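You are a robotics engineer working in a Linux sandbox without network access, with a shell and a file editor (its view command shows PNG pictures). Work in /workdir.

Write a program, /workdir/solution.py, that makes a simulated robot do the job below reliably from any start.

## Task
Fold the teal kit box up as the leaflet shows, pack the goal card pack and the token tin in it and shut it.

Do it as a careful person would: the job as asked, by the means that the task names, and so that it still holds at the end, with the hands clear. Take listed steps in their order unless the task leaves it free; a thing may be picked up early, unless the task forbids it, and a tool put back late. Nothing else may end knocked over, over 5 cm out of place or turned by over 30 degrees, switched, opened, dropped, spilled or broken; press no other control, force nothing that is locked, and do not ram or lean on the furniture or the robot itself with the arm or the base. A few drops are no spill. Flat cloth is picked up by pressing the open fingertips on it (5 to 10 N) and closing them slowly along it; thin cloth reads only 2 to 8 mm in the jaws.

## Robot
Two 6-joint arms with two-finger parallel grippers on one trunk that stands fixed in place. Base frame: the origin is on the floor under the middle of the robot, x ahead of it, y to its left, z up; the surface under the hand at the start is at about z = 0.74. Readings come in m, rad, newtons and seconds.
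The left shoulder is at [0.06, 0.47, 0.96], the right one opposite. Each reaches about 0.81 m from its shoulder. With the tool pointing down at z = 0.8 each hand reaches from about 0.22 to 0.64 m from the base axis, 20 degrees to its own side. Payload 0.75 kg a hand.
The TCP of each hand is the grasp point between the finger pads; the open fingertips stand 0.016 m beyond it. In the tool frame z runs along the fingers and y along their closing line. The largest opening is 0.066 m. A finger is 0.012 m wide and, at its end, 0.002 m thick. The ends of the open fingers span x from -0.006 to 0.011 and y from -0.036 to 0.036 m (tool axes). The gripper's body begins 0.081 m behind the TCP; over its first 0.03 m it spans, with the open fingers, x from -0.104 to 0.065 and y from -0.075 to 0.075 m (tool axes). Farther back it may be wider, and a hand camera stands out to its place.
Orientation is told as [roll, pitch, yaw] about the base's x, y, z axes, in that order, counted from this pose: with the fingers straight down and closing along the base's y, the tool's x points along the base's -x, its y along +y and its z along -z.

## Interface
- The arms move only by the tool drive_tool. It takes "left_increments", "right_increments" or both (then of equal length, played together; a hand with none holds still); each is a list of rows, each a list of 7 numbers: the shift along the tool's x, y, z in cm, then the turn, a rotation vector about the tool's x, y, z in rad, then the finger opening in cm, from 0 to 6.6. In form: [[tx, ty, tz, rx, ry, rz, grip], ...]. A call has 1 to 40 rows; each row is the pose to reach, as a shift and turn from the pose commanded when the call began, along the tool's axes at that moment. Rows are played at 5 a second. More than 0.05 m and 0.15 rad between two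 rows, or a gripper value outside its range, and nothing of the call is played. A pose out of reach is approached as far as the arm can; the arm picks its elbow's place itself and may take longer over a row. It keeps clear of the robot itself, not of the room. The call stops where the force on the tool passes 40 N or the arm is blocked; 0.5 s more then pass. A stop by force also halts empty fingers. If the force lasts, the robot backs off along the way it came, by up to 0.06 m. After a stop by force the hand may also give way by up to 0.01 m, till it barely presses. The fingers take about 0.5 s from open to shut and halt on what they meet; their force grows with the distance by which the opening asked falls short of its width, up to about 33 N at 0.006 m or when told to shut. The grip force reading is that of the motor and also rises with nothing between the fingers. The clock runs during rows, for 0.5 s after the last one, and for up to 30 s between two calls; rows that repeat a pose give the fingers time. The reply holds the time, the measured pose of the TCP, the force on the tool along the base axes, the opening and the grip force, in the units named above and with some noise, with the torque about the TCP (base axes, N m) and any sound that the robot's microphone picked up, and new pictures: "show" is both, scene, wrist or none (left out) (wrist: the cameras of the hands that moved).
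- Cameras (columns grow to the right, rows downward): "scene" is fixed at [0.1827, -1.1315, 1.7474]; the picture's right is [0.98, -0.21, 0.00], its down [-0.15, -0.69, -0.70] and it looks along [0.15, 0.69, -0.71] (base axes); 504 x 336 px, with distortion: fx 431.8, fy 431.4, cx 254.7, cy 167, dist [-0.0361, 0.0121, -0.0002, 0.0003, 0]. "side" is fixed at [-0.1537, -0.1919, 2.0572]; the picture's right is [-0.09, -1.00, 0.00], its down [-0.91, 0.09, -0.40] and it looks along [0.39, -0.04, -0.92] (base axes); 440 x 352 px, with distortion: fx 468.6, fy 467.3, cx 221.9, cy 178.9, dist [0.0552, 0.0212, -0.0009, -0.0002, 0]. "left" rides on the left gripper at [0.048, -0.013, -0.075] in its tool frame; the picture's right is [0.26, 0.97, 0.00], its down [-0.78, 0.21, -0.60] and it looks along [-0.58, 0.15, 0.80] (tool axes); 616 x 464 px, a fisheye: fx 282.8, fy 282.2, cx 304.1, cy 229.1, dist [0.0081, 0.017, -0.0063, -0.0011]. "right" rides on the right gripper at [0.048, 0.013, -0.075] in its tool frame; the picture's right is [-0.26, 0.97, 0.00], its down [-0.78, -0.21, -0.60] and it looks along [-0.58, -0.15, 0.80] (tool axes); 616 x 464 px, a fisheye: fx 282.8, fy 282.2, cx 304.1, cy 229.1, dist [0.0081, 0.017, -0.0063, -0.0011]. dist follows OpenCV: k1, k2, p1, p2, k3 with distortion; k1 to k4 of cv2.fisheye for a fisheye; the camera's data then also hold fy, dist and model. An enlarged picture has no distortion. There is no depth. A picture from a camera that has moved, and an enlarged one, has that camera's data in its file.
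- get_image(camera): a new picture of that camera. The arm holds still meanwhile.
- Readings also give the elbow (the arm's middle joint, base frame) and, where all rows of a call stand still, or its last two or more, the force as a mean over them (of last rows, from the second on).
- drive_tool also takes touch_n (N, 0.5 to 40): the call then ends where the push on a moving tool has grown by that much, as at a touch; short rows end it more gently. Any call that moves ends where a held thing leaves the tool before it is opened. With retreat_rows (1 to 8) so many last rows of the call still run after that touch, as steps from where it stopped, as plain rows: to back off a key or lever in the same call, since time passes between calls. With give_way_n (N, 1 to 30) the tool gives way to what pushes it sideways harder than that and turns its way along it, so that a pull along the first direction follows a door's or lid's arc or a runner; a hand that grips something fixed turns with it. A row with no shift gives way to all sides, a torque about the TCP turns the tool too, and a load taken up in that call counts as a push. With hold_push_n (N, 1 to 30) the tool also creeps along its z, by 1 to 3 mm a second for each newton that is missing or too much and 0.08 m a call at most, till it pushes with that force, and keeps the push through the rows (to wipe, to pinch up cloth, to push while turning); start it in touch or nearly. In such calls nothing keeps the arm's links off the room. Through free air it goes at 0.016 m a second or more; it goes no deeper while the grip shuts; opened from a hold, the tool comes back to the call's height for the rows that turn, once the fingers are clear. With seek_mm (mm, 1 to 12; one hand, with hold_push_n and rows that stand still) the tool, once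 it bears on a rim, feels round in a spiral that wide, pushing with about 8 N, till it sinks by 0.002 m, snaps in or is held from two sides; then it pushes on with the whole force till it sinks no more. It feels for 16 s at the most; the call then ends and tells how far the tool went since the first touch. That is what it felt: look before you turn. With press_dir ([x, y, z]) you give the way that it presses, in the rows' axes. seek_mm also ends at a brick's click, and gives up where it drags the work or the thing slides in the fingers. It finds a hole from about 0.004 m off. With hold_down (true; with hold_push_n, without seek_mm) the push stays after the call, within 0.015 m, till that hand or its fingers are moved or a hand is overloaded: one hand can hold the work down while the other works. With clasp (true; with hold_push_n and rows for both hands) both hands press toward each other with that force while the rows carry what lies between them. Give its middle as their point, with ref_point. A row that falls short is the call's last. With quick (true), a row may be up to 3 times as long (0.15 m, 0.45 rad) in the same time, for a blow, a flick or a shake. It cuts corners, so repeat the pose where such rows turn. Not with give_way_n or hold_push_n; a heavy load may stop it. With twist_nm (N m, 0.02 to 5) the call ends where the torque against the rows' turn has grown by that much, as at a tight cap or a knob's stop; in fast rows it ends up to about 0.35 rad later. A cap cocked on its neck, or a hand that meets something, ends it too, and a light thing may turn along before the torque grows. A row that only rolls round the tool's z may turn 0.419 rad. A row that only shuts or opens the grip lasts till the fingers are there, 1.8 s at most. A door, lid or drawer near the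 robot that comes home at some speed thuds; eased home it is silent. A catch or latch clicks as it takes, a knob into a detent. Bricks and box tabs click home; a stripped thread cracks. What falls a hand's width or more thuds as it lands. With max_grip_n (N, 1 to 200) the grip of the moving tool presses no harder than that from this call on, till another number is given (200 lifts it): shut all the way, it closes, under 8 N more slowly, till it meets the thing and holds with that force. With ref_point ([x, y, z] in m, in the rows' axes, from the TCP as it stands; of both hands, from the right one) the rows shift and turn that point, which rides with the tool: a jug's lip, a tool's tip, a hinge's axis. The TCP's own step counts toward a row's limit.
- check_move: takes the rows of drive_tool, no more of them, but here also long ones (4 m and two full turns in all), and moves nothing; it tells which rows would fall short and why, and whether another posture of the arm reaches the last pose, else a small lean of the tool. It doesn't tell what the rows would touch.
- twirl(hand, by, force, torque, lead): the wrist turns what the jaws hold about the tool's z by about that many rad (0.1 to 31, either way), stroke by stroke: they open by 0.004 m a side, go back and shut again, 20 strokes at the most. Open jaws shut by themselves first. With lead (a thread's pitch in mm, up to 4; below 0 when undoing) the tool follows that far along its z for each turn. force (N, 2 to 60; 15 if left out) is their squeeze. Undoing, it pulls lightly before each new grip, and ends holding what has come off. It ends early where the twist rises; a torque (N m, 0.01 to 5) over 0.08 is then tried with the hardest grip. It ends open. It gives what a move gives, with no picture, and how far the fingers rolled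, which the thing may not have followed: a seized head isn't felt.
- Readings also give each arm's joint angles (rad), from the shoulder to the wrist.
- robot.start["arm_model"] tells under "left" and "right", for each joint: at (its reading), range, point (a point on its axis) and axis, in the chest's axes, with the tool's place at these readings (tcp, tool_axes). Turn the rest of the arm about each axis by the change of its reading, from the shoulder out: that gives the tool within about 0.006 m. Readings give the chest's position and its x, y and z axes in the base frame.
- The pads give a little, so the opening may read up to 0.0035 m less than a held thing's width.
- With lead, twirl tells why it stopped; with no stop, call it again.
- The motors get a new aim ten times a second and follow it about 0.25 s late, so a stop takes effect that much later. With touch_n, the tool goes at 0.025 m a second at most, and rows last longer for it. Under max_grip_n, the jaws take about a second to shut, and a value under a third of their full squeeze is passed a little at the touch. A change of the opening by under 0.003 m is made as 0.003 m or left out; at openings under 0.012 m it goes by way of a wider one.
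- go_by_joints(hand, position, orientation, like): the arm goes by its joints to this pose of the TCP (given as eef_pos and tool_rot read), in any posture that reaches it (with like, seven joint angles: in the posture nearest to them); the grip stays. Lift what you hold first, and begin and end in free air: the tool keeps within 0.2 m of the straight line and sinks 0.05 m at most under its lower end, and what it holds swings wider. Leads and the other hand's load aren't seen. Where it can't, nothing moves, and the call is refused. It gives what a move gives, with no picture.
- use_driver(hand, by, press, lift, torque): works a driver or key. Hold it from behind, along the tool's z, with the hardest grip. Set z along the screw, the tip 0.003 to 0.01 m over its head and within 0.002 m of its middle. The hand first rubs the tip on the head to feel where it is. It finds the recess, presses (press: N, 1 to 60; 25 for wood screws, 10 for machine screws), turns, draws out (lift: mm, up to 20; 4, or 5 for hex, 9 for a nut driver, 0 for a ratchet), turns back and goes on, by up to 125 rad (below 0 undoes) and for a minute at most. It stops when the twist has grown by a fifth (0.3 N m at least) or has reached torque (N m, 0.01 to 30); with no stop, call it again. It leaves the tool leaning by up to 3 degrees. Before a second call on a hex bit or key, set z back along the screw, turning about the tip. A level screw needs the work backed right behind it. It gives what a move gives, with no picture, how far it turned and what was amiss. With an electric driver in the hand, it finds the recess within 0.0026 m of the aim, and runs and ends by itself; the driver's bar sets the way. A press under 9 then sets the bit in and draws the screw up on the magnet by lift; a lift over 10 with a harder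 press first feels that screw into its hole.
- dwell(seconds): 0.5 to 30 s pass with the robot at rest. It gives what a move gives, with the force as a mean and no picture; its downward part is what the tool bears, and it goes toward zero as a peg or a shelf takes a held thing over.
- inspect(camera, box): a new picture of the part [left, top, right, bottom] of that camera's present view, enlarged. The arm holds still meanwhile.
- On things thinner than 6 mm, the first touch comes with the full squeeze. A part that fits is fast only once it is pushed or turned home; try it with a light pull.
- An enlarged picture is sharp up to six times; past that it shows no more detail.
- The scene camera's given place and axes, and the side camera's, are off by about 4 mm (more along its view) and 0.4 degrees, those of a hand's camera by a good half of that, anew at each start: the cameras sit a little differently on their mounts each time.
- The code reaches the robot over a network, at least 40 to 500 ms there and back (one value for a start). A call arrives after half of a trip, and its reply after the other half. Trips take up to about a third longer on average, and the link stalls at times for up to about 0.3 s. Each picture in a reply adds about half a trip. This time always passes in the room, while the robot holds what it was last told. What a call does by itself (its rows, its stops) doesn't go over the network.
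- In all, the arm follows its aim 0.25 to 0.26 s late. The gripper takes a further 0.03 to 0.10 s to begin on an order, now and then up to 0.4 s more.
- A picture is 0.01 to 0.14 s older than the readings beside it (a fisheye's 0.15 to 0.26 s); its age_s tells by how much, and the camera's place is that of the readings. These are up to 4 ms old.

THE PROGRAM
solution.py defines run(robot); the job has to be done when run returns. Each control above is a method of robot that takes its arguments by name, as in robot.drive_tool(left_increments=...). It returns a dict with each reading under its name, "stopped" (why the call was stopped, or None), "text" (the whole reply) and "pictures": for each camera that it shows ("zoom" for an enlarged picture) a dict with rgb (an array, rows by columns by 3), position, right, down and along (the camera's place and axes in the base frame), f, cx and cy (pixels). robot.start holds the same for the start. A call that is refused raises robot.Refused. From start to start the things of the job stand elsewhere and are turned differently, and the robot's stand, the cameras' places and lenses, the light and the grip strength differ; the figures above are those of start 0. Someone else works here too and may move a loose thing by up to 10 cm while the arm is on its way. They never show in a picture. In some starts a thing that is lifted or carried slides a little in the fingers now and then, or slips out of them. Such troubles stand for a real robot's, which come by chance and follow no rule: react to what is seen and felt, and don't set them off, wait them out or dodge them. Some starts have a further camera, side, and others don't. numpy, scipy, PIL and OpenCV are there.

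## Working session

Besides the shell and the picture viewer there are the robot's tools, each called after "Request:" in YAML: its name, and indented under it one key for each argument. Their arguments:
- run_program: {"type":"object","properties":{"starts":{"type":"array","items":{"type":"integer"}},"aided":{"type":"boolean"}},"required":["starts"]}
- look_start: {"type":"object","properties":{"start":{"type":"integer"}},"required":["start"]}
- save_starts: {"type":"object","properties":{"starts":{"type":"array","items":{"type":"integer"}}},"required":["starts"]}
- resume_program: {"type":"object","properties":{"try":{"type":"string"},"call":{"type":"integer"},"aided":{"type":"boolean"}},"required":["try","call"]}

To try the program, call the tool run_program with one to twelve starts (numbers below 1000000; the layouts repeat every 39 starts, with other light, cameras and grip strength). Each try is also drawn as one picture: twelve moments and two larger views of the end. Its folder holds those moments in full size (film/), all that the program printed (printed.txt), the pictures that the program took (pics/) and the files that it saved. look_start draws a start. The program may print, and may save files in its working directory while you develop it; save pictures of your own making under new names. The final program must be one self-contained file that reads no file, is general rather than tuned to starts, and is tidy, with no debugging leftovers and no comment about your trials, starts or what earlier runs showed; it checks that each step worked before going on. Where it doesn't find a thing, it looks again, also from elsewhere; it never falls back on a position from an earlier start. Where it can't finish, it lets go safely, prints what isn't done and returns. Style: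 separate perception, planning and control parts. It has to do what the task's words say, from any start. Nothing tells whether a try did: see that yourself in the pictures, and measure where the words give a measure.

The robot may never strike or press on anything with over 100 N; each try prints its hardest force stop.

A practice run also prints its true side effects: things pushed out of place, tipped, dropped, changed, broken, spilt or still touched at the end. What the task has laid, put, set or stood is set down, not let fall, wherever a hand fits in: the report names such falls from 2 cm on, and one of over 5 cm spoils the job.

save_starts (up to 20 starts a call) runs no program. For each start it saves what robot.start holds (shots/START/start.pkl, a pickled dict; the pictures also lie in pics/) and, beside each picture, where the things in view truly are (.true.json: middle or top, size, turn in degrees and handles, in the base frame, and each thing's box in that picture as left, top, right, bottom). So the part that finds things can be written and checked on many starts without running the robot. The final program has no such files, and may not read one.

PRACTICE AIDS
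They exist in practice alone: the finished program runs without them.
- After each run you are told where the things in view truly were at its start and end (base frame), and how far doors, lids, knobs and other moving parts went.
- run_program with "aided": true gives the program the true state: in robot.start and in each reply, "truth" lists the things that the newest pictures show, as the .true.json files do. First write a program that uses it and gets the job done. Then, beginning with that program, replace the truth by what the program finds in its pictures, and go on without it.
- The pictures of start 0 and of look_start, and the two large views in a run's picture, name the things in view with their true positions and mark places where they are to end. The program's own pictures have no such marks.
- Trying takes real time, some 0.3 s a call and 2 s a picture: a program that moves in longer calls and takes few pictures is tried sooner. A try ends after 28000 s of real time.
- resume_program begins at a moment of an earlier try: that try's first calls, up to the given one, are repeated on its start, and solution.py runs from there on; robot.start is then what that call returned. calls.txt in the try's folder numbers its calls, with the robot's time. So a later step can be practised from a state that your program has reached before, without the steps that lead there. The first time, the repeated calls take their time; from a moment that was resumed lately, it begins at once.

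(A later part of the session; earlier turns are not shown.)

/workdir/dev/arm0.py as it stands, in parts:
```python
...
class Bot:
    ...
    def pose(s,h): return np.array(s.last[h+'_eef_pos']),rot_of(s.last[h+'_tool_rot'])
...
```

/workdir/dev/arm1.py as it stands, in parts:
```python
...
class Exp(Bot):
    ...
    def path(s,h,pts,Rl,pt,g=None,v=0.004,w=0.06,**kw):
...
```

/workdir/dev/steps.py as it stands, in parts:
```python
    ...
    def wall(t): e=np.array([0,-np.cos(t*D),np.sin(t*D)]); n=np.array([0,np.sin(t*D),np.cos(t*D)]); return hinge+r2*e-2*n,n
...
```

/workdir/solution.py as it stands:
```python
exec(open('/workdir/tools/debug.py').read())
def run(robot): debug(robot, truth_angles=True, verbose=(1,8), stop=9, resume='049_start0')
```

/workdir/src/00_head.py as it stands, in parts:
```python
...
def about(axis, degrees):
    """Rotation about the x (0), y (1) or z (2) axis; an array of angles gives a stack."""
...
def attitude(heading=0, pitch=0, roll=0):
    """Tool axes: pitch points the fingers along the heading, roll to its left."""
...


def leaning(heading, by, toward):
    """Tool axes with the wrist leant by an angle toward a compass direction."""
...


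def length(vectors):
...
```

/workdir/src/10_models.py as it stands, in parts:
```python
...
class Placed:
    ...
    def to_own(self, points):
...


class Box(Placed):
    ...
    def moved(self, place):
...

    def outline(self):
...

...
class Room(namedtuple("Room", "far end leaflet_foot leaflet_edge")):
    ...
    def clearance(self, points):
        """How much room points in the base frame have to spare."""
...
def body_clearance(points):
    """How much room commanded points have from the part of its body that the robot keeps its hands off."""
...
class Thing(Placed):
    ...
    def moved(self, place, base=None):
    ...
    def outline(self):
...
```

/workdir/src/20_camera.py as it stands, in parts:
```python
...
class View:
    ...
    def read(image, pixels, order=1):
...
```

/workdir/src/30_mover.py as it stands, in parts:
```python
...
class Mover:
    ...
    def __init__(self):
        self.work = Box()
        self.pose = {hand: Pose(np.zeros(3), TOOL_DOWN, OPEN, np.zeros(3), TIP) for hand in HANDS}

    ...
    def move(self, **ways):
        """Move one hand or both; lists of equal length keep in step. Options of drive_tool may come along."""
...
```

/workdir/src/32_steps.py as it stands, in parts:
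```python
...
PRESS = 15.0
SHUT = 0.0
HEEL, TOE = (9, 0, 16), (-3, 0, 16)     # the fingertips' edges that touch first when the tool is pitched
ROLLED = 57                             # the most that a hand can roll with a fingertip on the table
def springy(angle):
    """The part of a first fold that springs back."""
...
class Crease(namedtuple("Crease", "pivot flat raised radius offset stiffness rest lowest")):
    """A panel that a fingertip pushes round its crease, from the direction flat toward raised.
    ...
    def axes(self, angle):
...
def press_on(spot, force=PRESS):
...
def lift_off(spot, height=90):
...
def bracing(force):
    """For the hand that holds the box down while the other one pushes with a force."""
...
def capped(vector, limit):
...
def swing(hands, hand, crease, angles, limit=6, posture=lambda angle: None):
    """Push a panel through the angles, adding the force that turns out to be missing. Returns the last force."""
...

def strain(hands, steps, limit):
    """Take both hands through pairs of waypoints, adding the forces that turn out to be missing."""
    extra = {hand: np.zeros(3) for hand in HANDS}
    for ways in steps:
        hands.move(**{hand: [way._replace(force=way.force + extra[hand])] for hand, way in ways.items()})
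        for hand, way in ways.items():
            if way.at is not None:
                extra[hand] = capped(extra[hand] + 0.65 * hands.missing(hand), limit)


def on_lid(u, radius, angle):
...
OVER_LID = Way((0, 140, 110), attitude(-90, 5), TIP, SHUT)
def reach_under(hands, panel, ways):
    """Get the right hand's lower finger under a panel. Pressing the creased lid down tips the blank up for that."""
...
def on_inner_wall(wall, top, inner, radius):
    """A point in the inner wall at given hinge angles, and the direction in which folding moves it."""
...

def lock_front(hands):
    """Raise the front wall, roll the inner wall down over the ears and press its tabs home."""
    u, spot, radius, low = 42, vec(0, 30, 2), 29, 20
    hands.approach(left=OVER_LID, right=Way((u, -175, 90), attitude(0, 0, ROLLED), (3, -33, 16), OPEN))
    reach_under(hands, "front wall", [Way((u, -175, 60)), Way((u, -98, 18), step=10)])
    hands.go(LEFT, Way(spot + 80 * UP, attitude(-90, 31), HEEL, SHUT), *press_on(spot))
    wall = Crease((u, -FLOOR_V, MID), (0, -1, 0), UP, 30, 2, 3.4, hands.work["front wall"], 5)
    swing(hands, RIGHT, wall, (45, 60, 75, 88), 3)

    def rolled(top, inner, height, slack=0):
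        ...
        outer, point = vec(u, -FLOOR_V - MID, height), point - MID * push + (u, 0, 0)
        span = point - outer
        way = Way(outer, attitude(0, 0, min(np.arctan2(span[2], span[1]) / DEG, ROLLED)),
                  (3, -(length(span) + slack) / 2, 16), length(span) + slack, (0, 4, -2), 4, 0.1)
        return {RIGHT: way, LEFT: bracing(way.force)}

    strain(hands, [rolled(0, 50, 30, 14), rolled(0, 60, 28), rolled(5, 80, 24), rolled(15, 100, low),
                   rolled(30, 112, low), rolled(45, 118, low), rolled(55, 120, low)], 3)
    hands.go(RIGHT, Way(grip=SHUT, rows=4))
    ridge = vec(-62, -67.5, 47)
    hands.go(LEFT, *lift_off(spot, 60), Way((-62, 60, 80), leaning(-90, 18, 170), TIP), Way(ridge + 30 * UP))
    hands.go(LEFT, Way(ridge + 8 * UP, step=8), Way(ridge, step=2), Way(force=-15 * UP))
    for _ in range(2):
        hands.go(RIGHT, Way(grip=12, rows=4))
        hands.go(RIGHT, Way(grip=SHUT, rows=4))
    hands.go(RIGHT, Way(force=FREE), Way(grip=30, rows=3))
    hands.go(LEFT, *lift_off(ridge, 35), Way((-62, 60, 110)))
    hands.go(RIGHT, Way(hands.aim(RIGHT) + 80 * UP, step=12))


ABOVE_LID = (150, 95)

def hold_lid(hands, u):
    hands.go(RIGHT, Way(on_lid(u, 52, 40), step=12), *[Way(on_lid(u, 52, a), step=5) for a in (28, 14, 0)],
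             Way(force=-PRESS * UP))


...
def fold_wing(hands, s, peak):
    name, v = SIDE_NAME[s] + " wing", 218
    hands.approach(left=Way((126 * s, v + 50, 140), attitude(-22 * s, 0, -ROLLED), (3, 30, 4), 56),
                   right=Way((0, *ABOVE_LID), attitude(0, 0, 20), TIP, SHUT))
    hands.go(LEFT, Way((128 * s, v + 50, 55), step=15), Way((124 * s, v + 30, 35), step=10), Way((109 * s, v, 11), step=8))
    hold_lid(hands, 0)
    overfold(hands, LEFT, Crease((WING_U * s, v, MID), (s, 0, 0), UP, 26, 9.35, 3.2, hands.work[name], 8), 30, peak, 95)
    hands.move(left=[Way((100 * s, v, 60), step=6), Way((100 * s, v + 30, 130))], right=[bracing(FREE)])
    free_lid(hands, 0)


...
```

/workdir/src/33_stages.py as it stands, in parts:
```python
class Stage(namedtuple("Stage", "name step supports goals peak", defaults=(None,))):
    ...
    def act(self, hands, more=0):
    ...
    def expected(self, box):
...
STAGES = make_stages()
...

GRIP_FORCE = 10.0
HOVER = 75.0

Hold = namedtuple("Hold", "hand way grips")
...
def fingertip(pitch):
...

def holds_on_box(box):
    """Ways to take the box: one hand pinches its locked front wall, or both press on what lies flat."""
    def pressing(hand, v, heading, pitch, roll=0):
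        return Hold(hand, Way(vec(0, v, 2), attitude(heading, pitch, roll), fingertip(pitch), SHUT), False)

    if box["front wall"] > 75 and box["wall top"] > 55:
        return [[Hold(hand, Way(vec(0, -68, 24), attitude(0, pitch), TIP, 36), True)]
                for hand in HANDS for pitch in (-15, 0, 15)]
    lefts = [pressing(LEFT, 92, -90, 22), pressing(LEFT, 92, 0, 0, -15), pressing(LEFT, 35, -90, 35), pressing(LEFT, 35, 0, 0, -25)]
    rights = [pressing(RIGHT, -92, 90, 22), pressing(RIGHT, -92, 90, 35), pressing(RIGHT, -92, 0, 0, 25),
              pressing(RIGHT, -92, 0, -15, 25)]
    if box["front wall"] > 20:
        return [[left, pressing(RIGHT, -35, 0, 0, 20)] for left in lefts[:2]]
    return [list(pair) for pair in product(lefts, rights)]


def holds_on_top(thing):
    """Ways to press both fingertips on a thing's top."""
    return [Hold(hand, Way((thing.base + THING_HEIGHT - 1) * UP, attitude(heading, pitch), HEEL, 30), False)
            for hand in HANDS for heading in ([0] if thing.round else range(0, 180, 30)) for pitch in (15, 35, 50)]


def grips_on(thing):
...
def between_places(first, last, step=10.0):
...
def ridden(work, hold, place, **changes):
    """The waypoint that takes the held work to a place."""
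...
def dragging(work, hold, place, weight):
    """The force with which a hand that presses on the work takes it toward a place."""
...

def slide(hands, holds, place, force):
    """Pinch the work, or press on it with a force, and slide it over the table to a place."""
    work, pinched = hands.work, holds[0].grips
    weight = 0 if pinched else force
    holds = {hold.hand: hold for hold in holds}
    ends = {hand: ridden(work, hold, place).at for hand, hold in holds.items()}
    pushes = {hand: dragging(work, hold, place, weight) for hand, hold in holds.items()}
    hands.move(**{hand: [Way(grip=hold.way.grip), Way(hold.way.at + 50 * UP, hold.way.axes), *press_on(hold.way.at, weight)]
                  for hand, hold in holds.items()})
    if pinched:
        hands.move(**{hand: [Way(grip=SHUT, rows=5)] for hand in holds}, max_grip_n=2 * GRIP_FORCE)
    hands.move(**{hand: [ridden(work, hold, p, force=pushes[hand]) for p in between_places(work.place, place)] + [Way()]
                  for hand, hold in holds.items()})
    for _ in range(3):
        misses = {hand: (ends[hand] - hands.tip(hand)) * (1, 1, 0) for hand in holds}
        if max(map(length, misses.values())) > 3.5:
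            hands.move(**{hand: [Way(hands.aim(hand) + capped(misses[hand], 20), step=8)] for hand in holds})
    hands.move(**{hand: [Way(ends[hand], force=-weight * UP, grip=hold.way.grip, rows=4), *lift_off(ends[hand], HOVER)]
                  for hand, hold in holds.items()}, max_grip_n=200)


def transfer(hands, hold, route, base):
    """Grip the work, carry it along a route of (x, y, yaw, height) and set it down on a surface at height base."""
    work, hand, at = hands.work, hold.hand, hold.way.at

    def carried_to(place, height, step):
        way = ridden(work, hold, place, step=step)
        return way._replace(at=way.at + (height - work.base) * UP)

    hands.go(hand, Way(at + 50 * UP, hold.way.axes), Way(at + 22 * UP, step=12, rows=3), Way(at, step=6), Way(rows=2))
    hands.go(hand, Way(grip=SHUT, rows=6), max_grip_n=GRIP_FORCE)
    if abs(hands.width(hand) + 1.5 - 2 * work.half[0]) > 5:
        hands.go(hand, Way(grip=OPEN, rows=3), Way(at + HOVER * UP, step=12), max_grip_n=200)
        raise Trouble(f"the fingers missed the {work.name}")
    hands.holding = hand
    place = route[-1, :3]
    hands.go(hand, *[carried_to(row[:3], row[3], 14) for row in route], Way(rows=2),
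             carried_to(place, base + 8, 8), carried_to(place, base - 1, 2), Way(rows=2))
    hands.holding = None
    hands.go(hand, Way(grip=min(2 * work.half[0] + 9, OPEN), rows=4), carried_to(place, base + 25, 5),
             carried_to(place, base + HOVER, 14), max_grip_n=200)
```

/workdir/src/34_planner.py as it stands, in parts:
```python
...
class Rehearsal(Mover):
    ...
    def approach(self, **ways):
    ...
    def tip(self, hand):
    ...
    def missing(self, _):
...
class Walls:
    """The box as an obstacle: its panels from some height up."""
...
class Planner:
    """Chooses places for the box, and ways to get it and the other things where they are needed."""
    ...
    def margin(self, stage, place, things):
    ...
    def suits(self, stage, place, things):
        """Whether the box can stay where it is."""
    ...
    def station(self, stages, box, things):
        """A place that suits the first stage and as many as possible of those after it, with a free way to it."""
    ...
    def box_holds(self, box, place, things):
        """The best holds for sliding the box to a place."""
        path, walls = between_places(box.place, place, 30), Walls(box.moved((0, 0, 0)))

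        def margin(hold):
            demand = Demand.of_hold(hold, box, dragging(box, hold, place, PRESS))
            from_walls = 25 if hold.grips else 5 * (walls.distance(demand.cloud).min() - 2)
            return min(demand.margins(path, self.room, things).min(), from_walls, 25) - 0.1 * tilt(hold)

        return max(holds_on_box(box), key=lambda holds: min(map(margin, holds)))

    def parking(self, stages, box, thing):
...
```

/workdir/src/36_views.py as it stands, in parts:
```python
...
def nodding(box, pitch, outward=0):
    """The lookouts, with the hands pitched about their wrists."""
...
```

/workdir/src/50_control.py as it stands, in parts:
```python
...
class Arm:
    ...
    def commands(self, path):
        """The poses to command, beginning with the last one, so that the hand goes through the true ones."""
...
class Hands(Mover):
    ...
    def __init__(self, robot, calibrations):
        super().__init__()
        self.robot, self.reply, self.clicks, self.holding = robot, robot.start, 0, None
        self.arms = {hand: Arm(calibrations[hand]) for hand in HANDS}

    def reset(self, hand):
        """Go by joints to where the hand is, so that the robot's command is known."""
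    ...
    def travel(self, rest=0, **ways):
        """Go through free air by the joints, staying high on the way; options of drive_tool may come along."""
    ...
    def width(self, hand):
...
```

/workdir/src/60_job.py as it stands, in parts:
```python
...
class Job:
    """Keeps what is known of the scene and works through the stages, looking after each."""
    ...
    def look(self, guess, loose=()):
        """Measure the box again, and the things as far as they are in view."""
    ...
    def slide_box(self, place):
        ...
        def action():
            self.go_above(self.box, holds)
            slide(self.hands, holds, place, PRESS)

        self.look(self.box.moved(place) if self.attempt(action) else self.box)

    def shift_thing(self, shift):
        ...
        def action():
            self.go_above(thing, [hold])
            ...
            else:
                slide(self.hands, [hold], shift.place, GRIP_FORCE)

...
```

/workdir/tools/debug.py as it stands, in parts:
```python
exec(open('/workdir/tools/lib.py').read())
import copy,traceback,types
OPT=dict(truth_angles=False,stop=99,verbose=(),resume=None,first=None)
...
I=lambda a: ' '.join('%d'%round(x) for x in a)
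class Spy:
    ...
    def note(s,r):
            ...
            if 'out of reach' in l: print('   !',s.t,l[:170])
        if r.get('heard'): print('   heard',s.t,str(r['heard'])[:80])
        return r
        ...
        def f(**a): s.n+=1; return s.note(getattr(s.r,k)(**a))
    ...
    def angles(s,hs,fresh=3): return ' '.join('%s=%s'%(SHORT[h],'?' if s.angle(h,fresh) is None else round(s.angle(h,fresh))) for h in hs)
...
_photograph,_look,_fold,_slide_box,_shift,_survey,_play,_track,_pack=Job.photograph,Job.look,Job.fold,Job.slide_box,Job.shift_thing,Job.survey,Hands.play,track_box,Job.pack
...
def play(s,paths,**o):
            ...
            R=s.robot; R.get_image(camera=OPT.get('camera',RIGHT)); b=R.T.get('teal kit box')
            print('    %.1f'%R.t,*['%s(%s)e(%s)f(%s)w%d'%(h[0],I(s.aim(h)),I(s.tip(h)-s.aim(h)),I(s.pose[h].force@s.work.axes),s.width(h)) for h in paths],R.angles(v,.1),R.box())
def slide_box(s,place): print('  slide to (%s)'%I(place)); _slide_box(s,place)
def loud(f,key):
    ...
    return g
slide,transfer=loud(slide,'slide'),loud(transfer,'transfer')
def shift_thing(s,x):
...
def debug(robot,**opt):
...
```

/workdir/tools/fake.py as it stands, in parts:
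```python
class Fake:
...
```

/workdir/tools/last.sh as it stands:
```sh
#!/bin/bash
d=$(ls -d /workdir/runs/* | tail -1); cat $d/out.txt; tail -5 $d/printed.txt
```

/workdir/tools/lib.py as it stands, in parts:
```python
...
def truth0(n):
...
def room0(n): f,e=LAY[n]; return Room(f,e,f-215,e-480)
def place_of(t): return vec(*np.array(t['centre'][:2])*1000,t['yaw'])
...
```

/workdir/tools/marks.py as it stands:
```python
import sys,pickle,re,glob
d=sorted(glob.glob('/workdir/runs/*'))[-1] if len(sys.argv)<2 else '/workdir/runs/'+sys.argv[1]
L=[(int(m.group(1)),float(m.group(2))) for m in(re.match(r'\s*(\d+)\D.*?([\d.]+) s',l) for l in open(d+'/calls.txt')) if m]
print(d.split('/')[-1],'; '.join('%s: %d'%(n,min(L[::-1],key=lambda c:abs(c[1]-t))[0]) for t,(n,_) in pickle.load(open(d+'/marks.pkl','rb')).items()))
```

```bash
cd /workdir && cat > /tmp/e.py <<'EOF'
import sys; sys.path.insert(0,'/workdir/tools'); from sub import sub
s=open('/workdir/src/32_steps.py').read()
a=s.index('def lock_front'); b=s.index('ABOVE_LID =')
s=s[:a]+'''def rolled(u, top, inner, slack=0):
    """The right hand with one fingertip behind the upright front wall and the other on the inner wall."""
    height, radius = 21, 33
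    point, push = on_inner_wall(90, top, inner, radius)
    force = 3.4 * np.clip(inner - 54, 0, springy(inner)) / radius * push
    raising = point[2] * force[1] - (point[1] + FLOOR_V) * force[2]
    force += (0, max(3.4 * springy(90) - raising, 0) / height, -1.5)
    outer = vec(u, -FLOOR_V - MID, height)
    span = point - MID * push + (u, 0, 0) - outer
    opening = min(length(span) + slack, OPEN)
    return Way(outer, attitude(0, 0, min(np.arctan2(span[2], span[1]) / DEG, ROLLED)), (3, -opening / 2, 16),
               opening, force, 4, 0.1)


def lock_front(hands):
    """Raise the front wall, roll the inner wall down over the ears and press its tabs home."""
    u, spot = 42, vec(0, 30, 2)
    hands.approach(left=OVER_LID, right=Way((u, -175, 90), attitude(0, 0, ROLLED), (3, -33, 16), OPEN))
    reach_under(hands, "front wall", [Way((u, -175, 60)), Way((u, -98, 18), step=10)])
    hands.go(LEFT, Way(spot + 80 * UP, attitude(-90, 31), HEEL, SHUT), *press_on(spot))
    swing(hands, RIGHT, Crease((u, -FLOOR_V, MID), (0, -1, 0), UP, 24, 2, 3.4, hands.work["front wall"], 5), (45, 60, 73, 84), 3)
    ways = [rolled(u, *angles) for angles in ((0, 54, 9), (0, 60), (2, 70), (4, 80), (7, 89), (10, 98), (15, 106),
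                                              (22, 114), (32, 119), (44, 121))]
    strain(hands, [{RIGHT: way, LEFT: bracing(way.force)} for way in ways], 4)
    hands.go(RIGHT, Way(grip=SHUT, rows=4))
    hands.move(left=[bracing(FREE)], right=[Way(force=FREE)])
    ridge = vec(-62, hands.tip(RIGHT)[1] + 12, 47)
    hands.go(LEFT, Way(force=FREE), Way(spot + (0, 8, 20), step=10), Way(spot + (-20, 30, 65)),
             Way((-62, 55, 80), leaning(-90, 18, 170), TIP), Way(ridge + 30 * UP), Way(ridge + 8 * UP, step=8), Way(ridge, step=2))
    clicks = hands.clicks
    for force in (15, 21, 26):
        hands.go(LEFT, Way(force=-force * UP))
        hands.go(RIGHT, Way(grip=12, rows=4))
        hands.go(RIGHT, Way(grip=SHUT, rows=4))
        if hands.clicks > clicks:
            break
    hands.go(RIGHT, Way(grip=30, rows=4))
    hands.go(LEFT, *lift_off(ridge, 35), Way((-62, 60, 110)))
    hands.go(RIGHT, Way(hands.aim(RIGHT) + 80 * UP, step=12))


'''+s[b:]
open('/workdir/src/32_steps.py','w').write(s)
sub('src/32_steps.py','''    hands.go(RIGHT, Way(grip=SHUT, rows=4))
    hands.move(left=[bracing(FREE)], right=[Way(force=FREE)])
    ridge = vec(-62, hands.tip(RIGHT)[1] + 12, 47)
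''','''    hands.move(left=[bracing((0, 3, 0))], right=[Way((u, -68.9, 14), attitude(), TIP, SHUT, (0, 3, 0), rows=5)])
    hands.move(left=[bracing(FREE)], right=[Way(force=FREE)])
    ridge = vec(-62, hands.tip(RIGHT)[1] + 2, 47)
''')
# holds
s=open('/workdir/src/33_stages.py').read()
a=s.index('def holds_on_box'); b=s.index('def holds_on_top')
s=s[:a]+'''def holds_on_box(box):
    """Ways to take the box: one hand pinches a wall that stands, or else both press on the ends of flat walls."""
    def pinching(at, headings, lean):
        return [[Hold(hand, Way(at, lean @ attitude(heading, pitch), TIP, 36), True)]
                for hand in HANDS for heading in headings for pitch in (-20, 0, 20)]

    def pressing(hand, v, postures):
        return [Hold(hand, Way(vec(u, v, 2), attitude(*angles), fingertip(angles[1]), SHUT), False)
                for u in (-72, 72) for angles in postures]

    if box["front wall"] > 75 and box["wall top"] > 55:
        return pinching(vec(0, -68, 24), [0], np.eye(3))
    holds = []
    for s, name in SIDE_NAME.items():
        angle = box[name + " side"]
        if angle > 55:
            holds += pinching(vec(s * (FLOOR_U + 20 * cos(angle)), 0, 20), (-90, 90), about(1, s * (90 - angle)))
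    return holds or list(product(pressing(LEFT, 93, [(-90, 22, 0), (-90, 35, 0), (0, 0, -15), (0, -15, -15), (0, 20, -15)]),
                                 pressing(RIGHT, -93, [(90, 22, 0), (90, 35, 0), (0, 0, 20), (0, -15, 20), (0, 20, 20)])))


'''+s[b:]
a=s.index('def slide('); b=s.index('def transfer')
s=s[:a]+'''def slide(hands, holds, place, weight):
    """Press on the work with a weight, and slide it over the table to a place."""
    work = hands.work
    holds = {hold.hand: hold for hold in holds}
    pushes = {hand: dragging(work, hold, place, weight) for hand, hold in holds.items()}
    ends = {hand: ridden(work, hold, place, force=pushes[hand]) for hand, hold in holds.items()}
    hands.move(**{hand: [Way(grip=hold.way.grip), Way(hold.way.at + 50 * UP, hold.way.axes), *press_on(hold.way.at, weight)]
                  for hand, hold in holds.items()})
    hands.move(**{hand: [ridden(work, hold, p, force=pushes[hand]) for p in between_places(work.place, place)] + [Way()]
                  for hand, hold in holds.items()})
    for _ in range(3):
        if max(length((ends[hand].at - hands.tip(hand))[:2]) for hand in holds) > 4:
            pushes = {hand: pushes[hand] + capped(hands.missing(hand) * (1, 1, 0), 1.5) for hand in holds}
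            hands.move(**{hand: [Way(force=pushes[hand], rows=2)] for hand in holds})
    hands.move(**{hand: [Way(force=-weight * UP), *lift_off(ends[hand].at, HOVER)] for hand in holds})


def tow(hands, hold, place):
    """Pinch a wall of the box and draw the box to a place."""
    work, hand, at = hands.work, hold.hand, hold.way.at
    end, back = ridden(work, hold, place), -hold.way.axes[:, 2]
    hands.go(hand, Way(at + 50 * back, hold.way.axes, grip=hold.way.grip), Way(at + 30 * back, rows=2), Way(at, step=8), Way())
    hands.go(hand, Way(grip=SHUT, rows=5), max_grip_n=2 * GRIP_FORCE)
    ways = [ridden(work, hold, p) for p in between_places(work.place, place)]
    hands.go(hand, *[way._replace(at=way.at + 3 * UP) for way in ways], Way(), end, Way(grip=hold.way.grip, rows=5),
             Way(end.at - 40 * end.axes[:, 2], step=10), Way(end.at + HOVER * UP), max_grip_n=200)


'''+s[b:]
open('/workdir/src/33_stages.py','w').write(s)
sub('src/60_job.py','''            slide(self.hands, holds, place, PRESS)

''','''            if holds[0].grips:
                tow(self.hands, holds[0], place)
            else:
                slide(self.hands, holds, place, DRAG_WEIGHT)

''')
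sub('src/60_job.py','shift.place, GRIP_FORCE)','shift.place, DRAG_WEIGHT)')
sub('src/33_stages.py','GRIP_FORCE = 10.0\n','GRIP_FORCE = 10.0\nDRAG_WEIGHT = 11.0\n')
sub('src/34_planner.py','dragging(box, hold, place, PRESS)','dragging(box, hold, place, DRAG_WEIGHT)')
sub('src/34_planner.py','''        return max(holds_on_box(box), key=lambda holds: min(map(margin, holds)))
''','''        options = holds_on_box(box)
        margins = {id(hold): margin(hold) for hold in {id(hold): hold for holds in options for hold in holds}.values()}
        return max(options, key=lambda holds: sum(min(margins[id(hold)], 15) for hold in holds)
                   + 3 * min(margins[id(hold)] for hold in holds))
''')
sub('tools/debug.py',"slide,transfer=loud(slide,'slide'),loud(transfer,'transfer')","slide,transfer,tow=loud(slide,'slide'),loud(transfer,'transfer'),loud(tow,'tow')")
sub('tools/debug.py',"        if r.get('heard')","        odd=[k for k in r if not k.startswith(('left','right','chest')) and k not in('stopped','text','t','pictures','truth','heard','arm_model')]\n        if odd and s.n: print('   keys',s.t,[(k[:60],str(r[k])[:60]) for k in odd])\n        if r.get('heard')")
EOF
python3 /tmp/e.py
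cat > tools/clear.py <<'EOF'
"""dry run of all stages with the dense hand model: hand-hand (true and commanded) and body-box clearances"""
exec(open('/workdir/tools/lib.py').read()); exec(open('/workdir/tools/fake.py').read())
sys.path.insert(0,'/workdir/dev'); import model
n=int(sys.argv[1]); only=list(map(int,sys.argv[2:])); R=Fake(n); J=Job(R); H=J.hands; J.room=room0(n); P=Planner(J.room); box=Box(place_of(truth0(n)['teal kit box']))
for h in HANDS: H.reset(h)
H.missing=lambda h: np.zeros(3); H.tip=H.aim; _play=H.play; worst={}; import copy
def cloud(p): return {k:v@p.axes.T+p.tcp for k,v in model.hand(p.grip).items()}
def play(paths,**o):
    cnt=max(map(len,paths.values())); W=Walls(box).tree if box.outline()[:,2].max()>750 else None
    full={h:paths[h]+paths[h][-1:]*(cnt-len(paths[h])) for h in paths}; cm={h:copy.deepcopy(H.arms[h]).commands(full[h])[1:] if h in paths else [H.arms[h].command]*cnt for h in HANDS}
    for i in sorted({*range(0,cnt,2),cnt-1}):
        X={h:cloud(full[h][i] if h in paths else H.pose[h]) for h in HANDS}; A={h:np.vstack(list(x.values()))[::2] for h,x in X.items()}; C={h:np.vstack(list(cloud(cm[h][i]).values()))[::2] for h in HANDS}
        d={'hands':cKDTree(A[LEFT]).query(A[RIGHT],distance_upper_bound=40)[0].min(),'cmd':cKDTree(C[LEFT]).query(C[RIGHT],distance_upper_bound=40)[0].min()}
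        for h in paths:
            d[h[0]+'-room']=J.room.clearance(A[h]).min()+12; d[h[0]+'-table']=X[h]['body'][:,2].min()-TABLE; d[h[0]+'-body']=body_clearance(C[h]).min()+15
            if W: d[h[0]+'-box']=W.query(X[h]['body'],distance_upper_bound=40)[0].min()
        for k,v in d.items():
            if v<min(18,worst.get(k,(99,))[0]): worst[k]=(round(v),R.n-n0,i)
    _play(paths,**o)
H.play=play
for i,st in enumerate(STAGES):
    worst={}; n0=R.n; t=R.t
    if not P.suits(st,box.place,[]): box=box.moved(P.station(STAGES[i:],box,[]))
    if st.goals and(not only or i in only):
        H.work=GROUND; H.travel(**nodding(box,-9)); H.travel(**nodding(box,9)); n0=R.n; H.work=box; st.act(H); box=st.expected(box); H.work=GROUND; H.travel(**nodding(box,-9))
        print(i,st.name,box.place,'%.0fs'%(R.t-t),worst)
    box=st.expected(box)
EOF
python3 tools/clear.py 0; python3 tools/marks.py 058 | tr '\n' ';'
```

```text
Traceback (most recent call last):
  File "/workdir/tools/clear.py", line 4, in <module>
    n=int(sys.argv[1]); only=list(map(int,sys.argv[2:])); R=Fake(n); J=Job(R); H=J.hands; J.room=room0(n); P=Planner(J.room); box=Box(place_of(truth0(n)['teal kit box']))
                                                                                                             ~~~~~~~^^^^^^^^
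  File "/workdir/src/34_planner.py", line 137, in __init__
    self.demands[stage.name] = Demand(stage.act, box, stage.supports)
                               ~~~~~~^^^^^^^^^^^^^^^^^^^^^^^^^^^^^^^^
  File "/workdir/src/34_planner.py", line 75, in __init__
    step(rehearsal)
    ~~~~^^^^^^^^^^^
  File "/workdir/src/33_stages.py", line 8, in act
    return self.step(hands) if self.peak is None else self.step(hands, peak=min(self.peak + more, 185))
           ~~~~~~~~~^^^^^^^
  File "/workdir/src/32_steps.py", line 208, in lock_front
    clicks = hands.clicks
             ^^^^^^^^^^^^
AttributeError: 'Rehearsal' object has no attribute 'clicks'
Traceback (most recent call last):
  File "/workdir/tools/marks.py", line 3, in <module>
    L=[(int(m.group(1)),float(m.group(2))) for m in(re.match(r'\s*(\d+)\D.*?([\d.]+) s',l) for l in open(d+'/calls.txt')) if m]
                                                                                                    ~~~~^^^^^^^^^^^^^^^^
FileNotFoundError: [Errno 2] No such file or directory: '/workdir/runs/058/calls.txt'
```

```bash
cd /workdir && python3 - <<'EOF'
import sys; sys.path.insert(0,'/workdir/tools'); from sub import sub
sub('src/30_mover.py','''        self.work = Box()
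''','''        self.work, self.clicks = Box(), 0
''')
sub('src/50_control.py','self.robot, self.reply, self.clicks, self.holding = robot, robot.start, 0, None','self.robot, self.reply, self.holding = robot, robot.start, None')
EOF
python3 tools/clear.py 0; python3 tools/marks.py 058_start0 | tr '\n' ';'
```

```text
0 crease the lid [362.  10.   0.] 27s {'l-table': (3, 1, 10)}
1 raise the far side [320.  38. -24.] 41s {'r-table': (17, 2, 13), 'hands': (17, 14, 2)}
2 raise the near side [418.  24.  12.] 41s {'r-table': (17, 2, 13), 'cmd': (12, 13, 0), 'hands': (17, 14, 2)}
3 turn in the far back ear [348.  -4.   6.] 33s {}
4 turn in the near back ear [432. -46.   0.] 32s {'cmd': (13, 13, 0)}
5 turn in the far front ear [334.  24.  -6.] 32s {}
6 turn in the near front ear [432.  52.   0.] 31s {'cmd': (13, 12, 0)}
7 crease the inner wall [334.  24.   0.] 30s {'r-table': (15, 4, 8)}
8 lock the front wall [390.  24. -18.] 62s {'cmd': (1, 19, 0), 'hands': (6, 19, 0)}
9 turn in the near wing [ 432. -144.    0.] 40s {'l-table': (13, 3, 1), 'cmd': (1, 8, 0), 'l-box': (9, 12, 2), 'hands': (17, 13, 0)}
10 turn in the far wing [ 348. -144.    6.] 37s {'l-table': (13, 3, 1), 'l-box': (9, 12, 2), 'cmd': (1, 9, 2), 'hands': (15, 13, 0)}
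11 turn in the flap [ 348. -144.    6.] 32s {'r-box': (16, 12, 2)}
12 raise the back wall [ 348. -144.    6.] 34s {'l-box': (1, 9, 12), 'l-table': (15, 2, 30)}
14 shut the lid [334.  -4.   0.] 47s {'l-box': (1, 13, 1)}
058_start0 0 crease the lid: 11; 0 act: 19; 1 raise the far side: 26; 1 act: 60; 2 raise the near side: 98; 2 act: 120; 3 act: 140; 4 turn in the near back ear: 158; 4 act: 221; 5 act: 239; 6 turn in the near front ear: 256; 6 act: 274; 7 crease the inner wall: 291; 7 act: 304; 8 lock the front wall: 313; 8 act: 326;
```

```bash
cd /workdir && python3 - <<'EOF'
import sys; sys.path.insert(0,'/workdir/tools'); from sub import sub
sub('tools/clear.py',"        for k,v in d.items():","""        dd,j=cKDTree(C[LEFT]).query(C[RIGHT],distance_upper_bound=40); m=dd.argmin()
        if dd[m]<min(12,worst.get('cmd',(99,))[0]): worst['at']=[I((q-cm[h][i].tcp)@cm[h][i].axes) for h,q in((LEFT,C[LEFT][j[m]]),(RIGHT,C[RIGHT][m]))]+[I(box.to_own(C[RIGHT][m]))]
        for k,v in d.items():""")
sub('tools/clear.py',"def cloud","I=lambda a:' '.join('%d'%x for x in a)\ndef cloud")
EOF
python3 tools/clear.py 0 8 9 10
```

```text
8 lock the front wall [390.  24. -18.] 63s {'cmd': (1, 19, 0), 'at': ['-102 25 -96', '21 23 -88', '14 -15 142'], 'hands': (6, 19, 0)}
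9 turn in the near wing [ 432. -144.    0.] 40s {'l-table': (13, 3, 1), 'cmd': (1, 8, 0), 'at': ['-8 -29 1', '21 69 -83', '-35 201 101'], 'l-box': (9, 12, 2), 'hands': (17, 13, 0)}
10 turn in the far wing [ 348. -144.    6.] 37s {'l-table': (13, 3, 1), 'l-box': (9, 12, 2), 'cmd': (1, 9, 2), 'at': ['15 -40 -13', '-14 75 -78', '27 194 103'], 'hands': (15, 13, 0)}
```

```bash
cd /workdir && python3 - <<'EOF'
import sys; sys.path.insert(0,'/workdir/tools'); from sub import sub
sub('src/32_steps.py','u, spot = 42, vec(0, 30, 2)','u, spot = 50, vec(-6, 34, 2)')
sub('src/32_steps.py','on_lid(u, 52,','on_lid(u, 45,',0)
sub('src/32_steps.py','attitude(0, 0, 20), TIP, SHUT','attitude(0, 0, 26), TIP, SHUT',0)
sub('src/32_steps.py','ABOVE_LID = (150, 95)','ABOVE_LID = (145, 95)')
EOF
python3 tools/clear.py 0 8 9 10 11; cat > solution.py <<'EOF'
exec(open('/workdir/tools/debug.py').read())
def first(job):
    job.hands.work=job.box; STAGES[8].act(job.hands); job.look(STAGES[8].expected(job.box),STAGES[8].goals)
def run(robot): debug(robot, truth_angles=True, verbose=(8,), stop=9, resume='058_start0', first=first)
EOF
```

```text
8 lock the front wall [376.  38. -12.] 63s {'cmd': (4, 19, 0), 'hands': (3, 18, 2), 'at': ['-102 25 -96', '30 24 -87', '10 -12 142'], 'l-body': (17, 28, 0)}
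9 turn in the near wing [362. -74. -12.] 38s {'l-table': (13, 3, 1), 'cmd': (5, 8, 0), 'at': ['-5 -32 10', '15 75 -74', '-36 188 96'], 'l-box': (9, 12, 2)}
10 turn in the far wing [ 348. -102.    6.] 36s {'l-table': (13, 3, 1), 'l-box': (9, 12, 2), 'cmd': (12, 8, 2), 'at': ['13 -35 1', '-15 75 -73', '28 175 100']}
11 turn in the flap [ 348. -102.    6.] 32s {'r-box': (11, 2, 14)}
```

Request:
resume_program:
  try: "058_start0"
  call: 326
  aided: true

```text
start 0: the program ran to its end; ended at 808 s after 37 calls; force stops 3, the hardest at 44 N; side effects: kit box is still touched; kit box roll is still touched; kit box inner is still touched; picture: runs/059_start0/film.png
truly, at the start (base frame, m): teal kit box middle [0.326, -0.105, 0.741], turned -3.0 degrees; goal card pack middle [0.554, -0.119, 0.749], turned -78.0 degrees; teal kit box inside top [0.326, -0.103, 0.743], turned -3.0 degrees; token tin middle [0.527, 0.025, 0.749], turned -111.0 degrees; teal kit box inner wall middle [0.319, -0.247, 0.741], turned to 0.0 degrees (shut 90.0, open 0.0); teal kit box wall top middle [0.32, -0.223, 0.741], turned to -0.0 degrees (shut 90.0, open 0.0); teal kit box front wall middle [0.321, -0.198, 0.741], turned to -0.0 degrees (shut 90.0, open 0.0); teal kit box right front ear middle [0.426, -0.206, 0.741], turned to -0.0 degrees (shut 90.0, open 0.0); teal kit box lid middle [0.336, 0.076, 0.741], turned to 0.0 degrees (shut 90.0, open 0.0); teal kit box back wall middle [0.331, -0.012, 0.741], turned to -0.0 degrees (shut 90.0, open 0.0); teal kit box left front ear middle [0.216, -0.194, 0.741], turned to -0.0 degrees (shut 90.0, open 0.0); teal kit box right lid wing middle [0.432, 0.074, 0.741], turned to 0.0 degrees (shut 90.0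, open 0.0); box leaflet middle [0.529, -0.475, 0.873], turned -90.0 degrees; teal kit box right back ear middle [0.436, -0.018, 0.741], turned to 0.0 degrees (shut 90.0, open 0.0); teal kit box lid flap middle [0.34, 0.159, 0.741], turned to 0.0 degrees (shut 90.0, open 0.0); teal kit box left lid wing middle [0.241, 0.084, 0.741], turned to 0.0 degrees (shut 90.0, open 0.0)
truly, at the end (base frame, m): teal kit box middle [0.388, 0.039, 0.741], turned -5.0 degrees; goal card pack middle [0.554, -0.119, 0.749], turned -78.0 degrees; teal kit box inside top [0.389, 0.041, 0.743], turned -5.0 degrees; token tin middle [0.527, 0.025, 0.749], turned -111.0 degrees; teal kit box right front ear middle [0.447, -0.026, 0.768], turned to 106.5 degrees (shut 90.0, open 0.0); teal kit box inner wall middle [0.385, -0.007, 0.79], turned to 81.7 degrees (shut 90.0, open 0.0); teal kit box wall top middle [0.383, -0.028, 0.788], turned to 7.6 degrees (shut 90.0, open 0.0); teal kit box front wall middle [0.383, -0.031, 0.763], turned to 94.1 degrees (shut 90.0, open 0.0); teal kit box back wall middle [0.396, 0.132, 0.741], turned to 0.0 degrees (shut 90.0, open 0.0); teal kit box left back ear middle [0.329, 0.113, 0.768], turned to 89.1 degrees (shut 90.0, open 0.0); teal kit box right side middle [0.477, 0.032, 0.763], turned to 77.1 degrees (shut 90.0, open 0.0); teal kit box right back ear middle [0.459, 0.103, 0.768], turned to 87.1 degrees (shut 90.0, open 0.0); teal kit box left side middle [0.3, 0.047, 0.763], turned to 77.2 degrees (shut 90.0, open 0.0); teal kit box left front ear middle [0.32, -0.015, 0.768], turned to 108.5 degrees (shut 90.0, open 0.0); teal kit box lid middle [0.403, 0.215, 0.766], turned to 21.8 degrees (shut 90.0, open 0.0); teal kit box left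 lid wing middle [0.308, 0.226, 0.767], turned to 0.1 degrees (shut 90.0, open 0.0)
truly, parts that move: teal kit box inner wall turns from 90 (shut) to 0 (open) degrees: 0 at the start, 0 to 82 on the way, 81.7 at the end; teal kit box wall top turns from 90 (shut) to 0 (open) degrees: -0 at the start, -0.2 to 10.7 on the way, 7.6 at the end; teal kit box front wall turns from 90 (shut) to 0 (open) degrees: -0 at the start, -2.3 to 94.6 on the way, 94.1 at the end; teal kit box right front ear turns from 90 (shut) to 0 (open) degrees: -0 at the start, -19.3 to 154.9 on the way, 106.5 at the end; teal kit box lid turns from 90 (shut) to 0 (open) degrees: 0 at the start, 0 to 29.2 on the way, 21.8 at the end; teal kit box back wall turns from 90 (shut) to 0 (open) degrees: -0 at the start, -1.9 to 3.1 on the way, 0 at the end; teal kit box left front ear turns from 90 (shut) to 0 (open) degrees: -0 at the start, -14.6 to 154.8 on the way, 108.5 at the end; teal kit box right lid wing turns from 90 (shut) to 0 (open) degrees: 0 at the start, 0 to 0.1 on the way, 0.1 at the end
```

```bash
cd /workdir && tools/last.sh | tail -n +7 | sed 's/l(-6 34 2)e([^)]*)f([^)]*)w0//; s/Nfe.*//' | cut -c1-200
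```

```text
    783.5 l(0 154 7)e(-2 1 -3)f(0 0 -2)w0 fw=0 wt=0 iw=54 Ffe=81 
   keys 786.4 [('stops so far', '3, the hardest at 44 N')]
   keys 786.4 [('taken', '')]
    786.4 r(50 -98 18)e(-1 0 0)f(0 0 0)w65 fw=0 wt=0 iw=54 Ffe=81 
   keys 789.0 [('stops so far', '3, the hardest at 44 N')]
   keys 789.0 [('taken', '')]
    789.0 l(0 140 75)e(1 1 0)f(0 0 0)w0 fw=0 wt=0 iw=54 Ffe=82 
   keys 793.3 [('stops so far', '3, the hardest at 44 N')]
   keys 793.3 [('taken', '')]
    793.3  fw=18 wt=1 iw=54 Ffe=82 
   keys 794.6 [('stops so far', '3, the hardest at 44 N')]
   keys 794.6 [('taken', '')]
    794.6 r(50 -90 17)e(5 -1 2)f(0 3 3)w66  fw=42 wt=1 iw=54 Ffe=82 
   keys 795.9 [('stops so far', '3, the hardest at 44 N')]
   keys 795.9 [('taken', '')]
    795.9 r(50 -85 21)e(5 -1 2)f(-1 4 2)w66  fw=53 wt=1 iw=54 Ffe=82 
   keys 796.9 [('stops so far', '3, the hardest at 44 N')]
   keys 796.9 [('taken', '')]
    796.9 r(50 -81 24)e(1 2 2)f(-1 6 1)w66  fw=70 wt=1 iw=54 Ffe=82 
   keys 798.0 [('stops so far', '3, the hardest at 44 N')]
   keys 798.0 [('taken', '')]
    798.0 r(50 -76 25)e(-11 8 2)f(-1 6 -1)w66  fw=90 wt=1 iw=53 Ffe=93 
   keys 799.0 [('stops so far', '3, the hardest at 44 N')]
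   keys 799.0 [('taken', '')]
    799.0 r(50 -73 21)e(-7 6 2)f(0 7 -2)w66  fw=95 wt=1 iw=52 Ffe=104 
   keys 800.2 [('stops so far', '3, the hardest at 44 N')]
   keys 800.2 [('taken', '')]
    800.2 r(50 -73 21)e(-6 6 0)f(0 5 -2)w56  fw=90 wt=1 iw=57 Ffe=94 
   keys 801.2 [('stops so far', '3, the hardest at 44 N')]
   keys 801.2 [('taken', '')]
    801.2 r(50 -73 21)e(-3 2 0)f(1 1 -3)w53  fw=87 wt=3 iw=67 Ffe=92 
   keys 802.3 [('stops so far', '3, the hardest at 44 N')]
   keys 802.3 [('taken', '')]
    802.3 r(50 -73 21)e(-1 3 4)f(1 0 -4)w49  fw=90 wt=3 iw=69 Ffe=96 
   keys 803.3 [('stops so far', '3, the hardest at 44 N')]
   keys 803.3 [('taken', '')]
    803.3 r(50 -73 21)e(0 6 6)f(1 0 -7)w46  fw=94 wt=3 iw=72 Ffe=102 
   keys 804.4 [('stops so far', '3, the hardest at 44 N')]
   keys 804.4 [('taken', '')]
    804.4 r(50 -73 21)e(0 6 10)f(1 -1 -8)w41  fw=94 wt=5 iw=74 Ffe=104 
   keys 805.4 [('stops so far', '3, the hardest at 44 N')]
   keys 805.4 [('taken', '')]
    805.4 r(50 -73 21)e(0 8 15)f(1 1 -10)w37  fw=94 wt=7 iw=76 Ffe=105 
   keys 807.0 [('stops so far', '3, the hardest at 44 N')]
   keys 807.0 [('taken', '')]
    807.0 r(50 -73 21)e(1 10 20)f(1 3 -9)w33  fw=94 wt=5 iw=82 Ffe=105 
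   keys 808.3 [('stops so far', '3, the hardest at 44 N')]
   keys 808.3 [('taken', '')]
    808.3 r(50 -73 21)e(1 14 24)f(0 5 -8)w31  fw=94 wt=8 iw=82 Ffe=106 
   keys 808.3 [('taken', '')]
    808.3 r(50 -73 21)e(1 14 24)f(0 5 -8)w31  fw=94 wt=8 iw=82 Ffe=106 
EXC Trouble("a pose is out of the right arm's reach") [('first', 3), ('act', 55), ('act', 8), ('lock_front', 202), ('strain', 84), ('move', 55), ('play', 59), ('play', 124), ('joints_at', 33)]
t 808 wall 64 cpu 6 calls 37
```

```bash
cd /workdir && python3 - <<'EOF'
import sys; sys.path.insert(0,'/workdir/tools'); from sub import sub
sub('tools/debug.py',"'truth','heard','arm_model')","'truth','heard','arm_model','taken','stops so far')")
import glob,cv2,numpy as np
P=sorted(glob.glob('runs/059_start0/pics/*right.png')); print(len(P),P[-1])
ims=[cv2.imread(p)[120:464,100:560] for p in (P[-9],P[-7],P[-5],P[-1])]
cv2.imwrite('view/a.png',np.vstack([np.hstack(ims[:2]),np.hstack(ims[2:])]))
EOF
```

```text
20 runs/059_start0/pics/412_right.png
```

View /workdir/view/a.png

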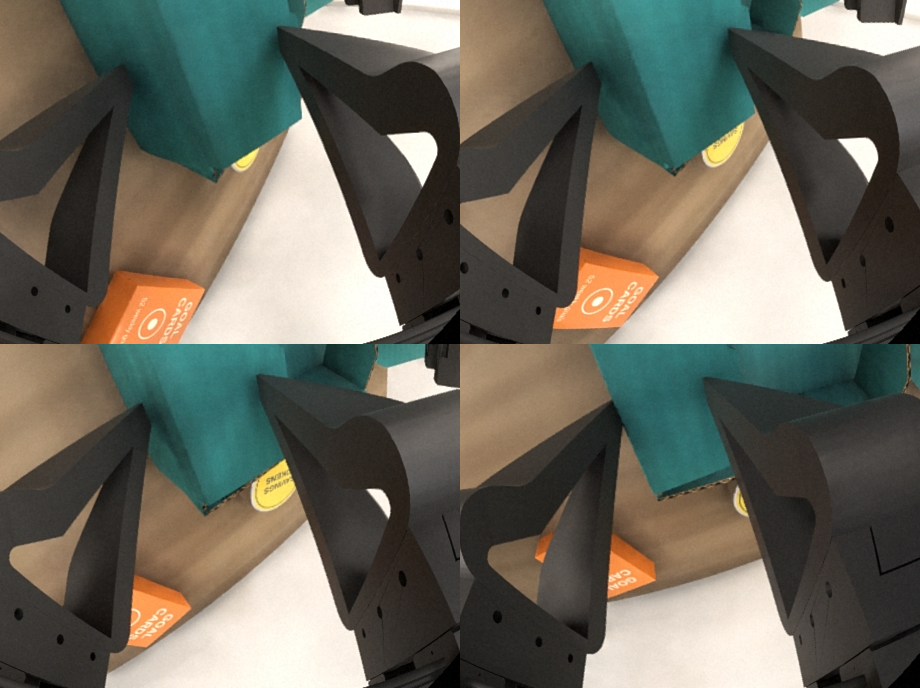

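```bash
cd /workdir && cat > /tmp/e.py <<'EOF'
import sys; sys.path.insert(0,'/workdir/tools'); from sub import sub
s=open('/workdir/src/32_steps.py').read()
a=s.index('def rolled'); b=s.index('def lock_front')
s=s[:a]+'''def rolled(u, top, inner, slack):
    """The right hand with one fingertip on the inner wall and the other behind the upright front wall."""
    height, radius = 21, 33
    point, push = on_inner_wall(90, top, inner, radius)
    force = 6 * np.clip(inner - 54, 0, springy(inner)) / radius * push
    raising = point[2] * force[1] - (point[1] + FLOOR_V) * force[2]
    force += (0, max(3.4 * springy(90) - raising, 0) / height, 0)
    point = point - MID * push + (u, 0, 0)
    span = point - (u, -FLOOR_V - MID - slack, height)
    opening = min(length(span), OPEN)
    return Way(point, attitude(0, 0, min(np.arctan2(span[2], span[1]) / DEG, ROLLED)), (3, opening / 2, 16),
               opening, force, 4, 0.1)


'''+s[b:]
open('/workdir/src/32_steps.py','w').write(s)
sub('src/32_steps.py','''((0, 54, 9), (0, 60), (2, 70), (4, 80), (7, 89), (10, 98), (15, 106),
                                              (22, 114), (32, 119), (44, 121))]
    strain(hands, [{RIGHT: way, LEFT: bracing(way.force)} for way in ways], 4)''','''((0, 45, 0), (0, 60, 1), (2, 70, 4), (4, 80, 6), (7, 89, 7), (10, 98, 7), (15, 106, 6),
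                                              (22, 114, 4), (30, 118, 2))]
    strain(hands, [{RIGHT: way, LEFT: bracing(way.force)} for way in ways], 12, 2)''')
sub('src/32_steps.py','''def strain(hands, steps, limit):
    """Take both hands through pairs of waypoints, adding the forces that turn out to be missing."""
    extra = {hand: np.zeros(3) for hand in HANDS}
    for ways in steps:
        hands.move(**{hand: [way._replace(force=way.force + extra[hand])] for hand, way in ways.items()})
        for hand, way in ways.items():
            if way.at is not None:
                extra[hand] = capped(extra[hand] + 0.65 * hands.missing(hand), limit)
''','''def strain(hands, steps, limit, tries=1):
    """Take both hands through pairs of waypoints, adding the forces that turn out to be missing."""
    extra = {hand: np.zeros(3) for hand in HANDS}
    for ways in steps:
        guided = [hand for hand, way in ways.items() if way.at is not None]
        for _ in range(tries):
            hands.move(**{hand: [way._replace(force=way.force + extra[hand])] for hand, way in ways.items()})
            for hand in guided:
                extra[hand] = capped(extra[hand] + 0.65 * hands.missing(hand), limit)
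            if all(length(hands.tip(hand) - hands.aim(hand)) < 5 for hand in guided):
                break
''')
sub('tools/debug.py',"""'%s(%s)e(%s)f(%s)w%d'%(h[0],I(s.aim(h)),I(s.tip(h)-s.aim(h)),I(s.pose[h].force@s.work.axes),s.width(h)) for h in paths]""","""'%s(%s)e(%s)f(%s)w%d'%(h[0],I(s.aim(h)),I(s.tip(h)-s.aim(h)),I(s.pose[h].force@s.work.axes),s.width(h))+OPT.get('forces',0)*(' F(%s)g%d'%(I(vec(*s.reply[h+'_force'])@s.work.axes),s.reply[h+'_finger_force'])) for h in paths]""")
EOF
python3 /tmp/e.py; cat > solution.py <<'EOF'
exec(open('/workdir/tools/debug.py').read())
def first(job):
    job.hands.work=job.box; STAGES[8].act(job.hands); job.look(STAGES[8].expected(job.box),STAGES[8].goals)
def run(robot): debug(robot, truth_angles=True, verbose=(8,), watch=['far side'], forces=1, stop=9, resume='058_start0', first=first)
EOF
```

```text
(no output)
```

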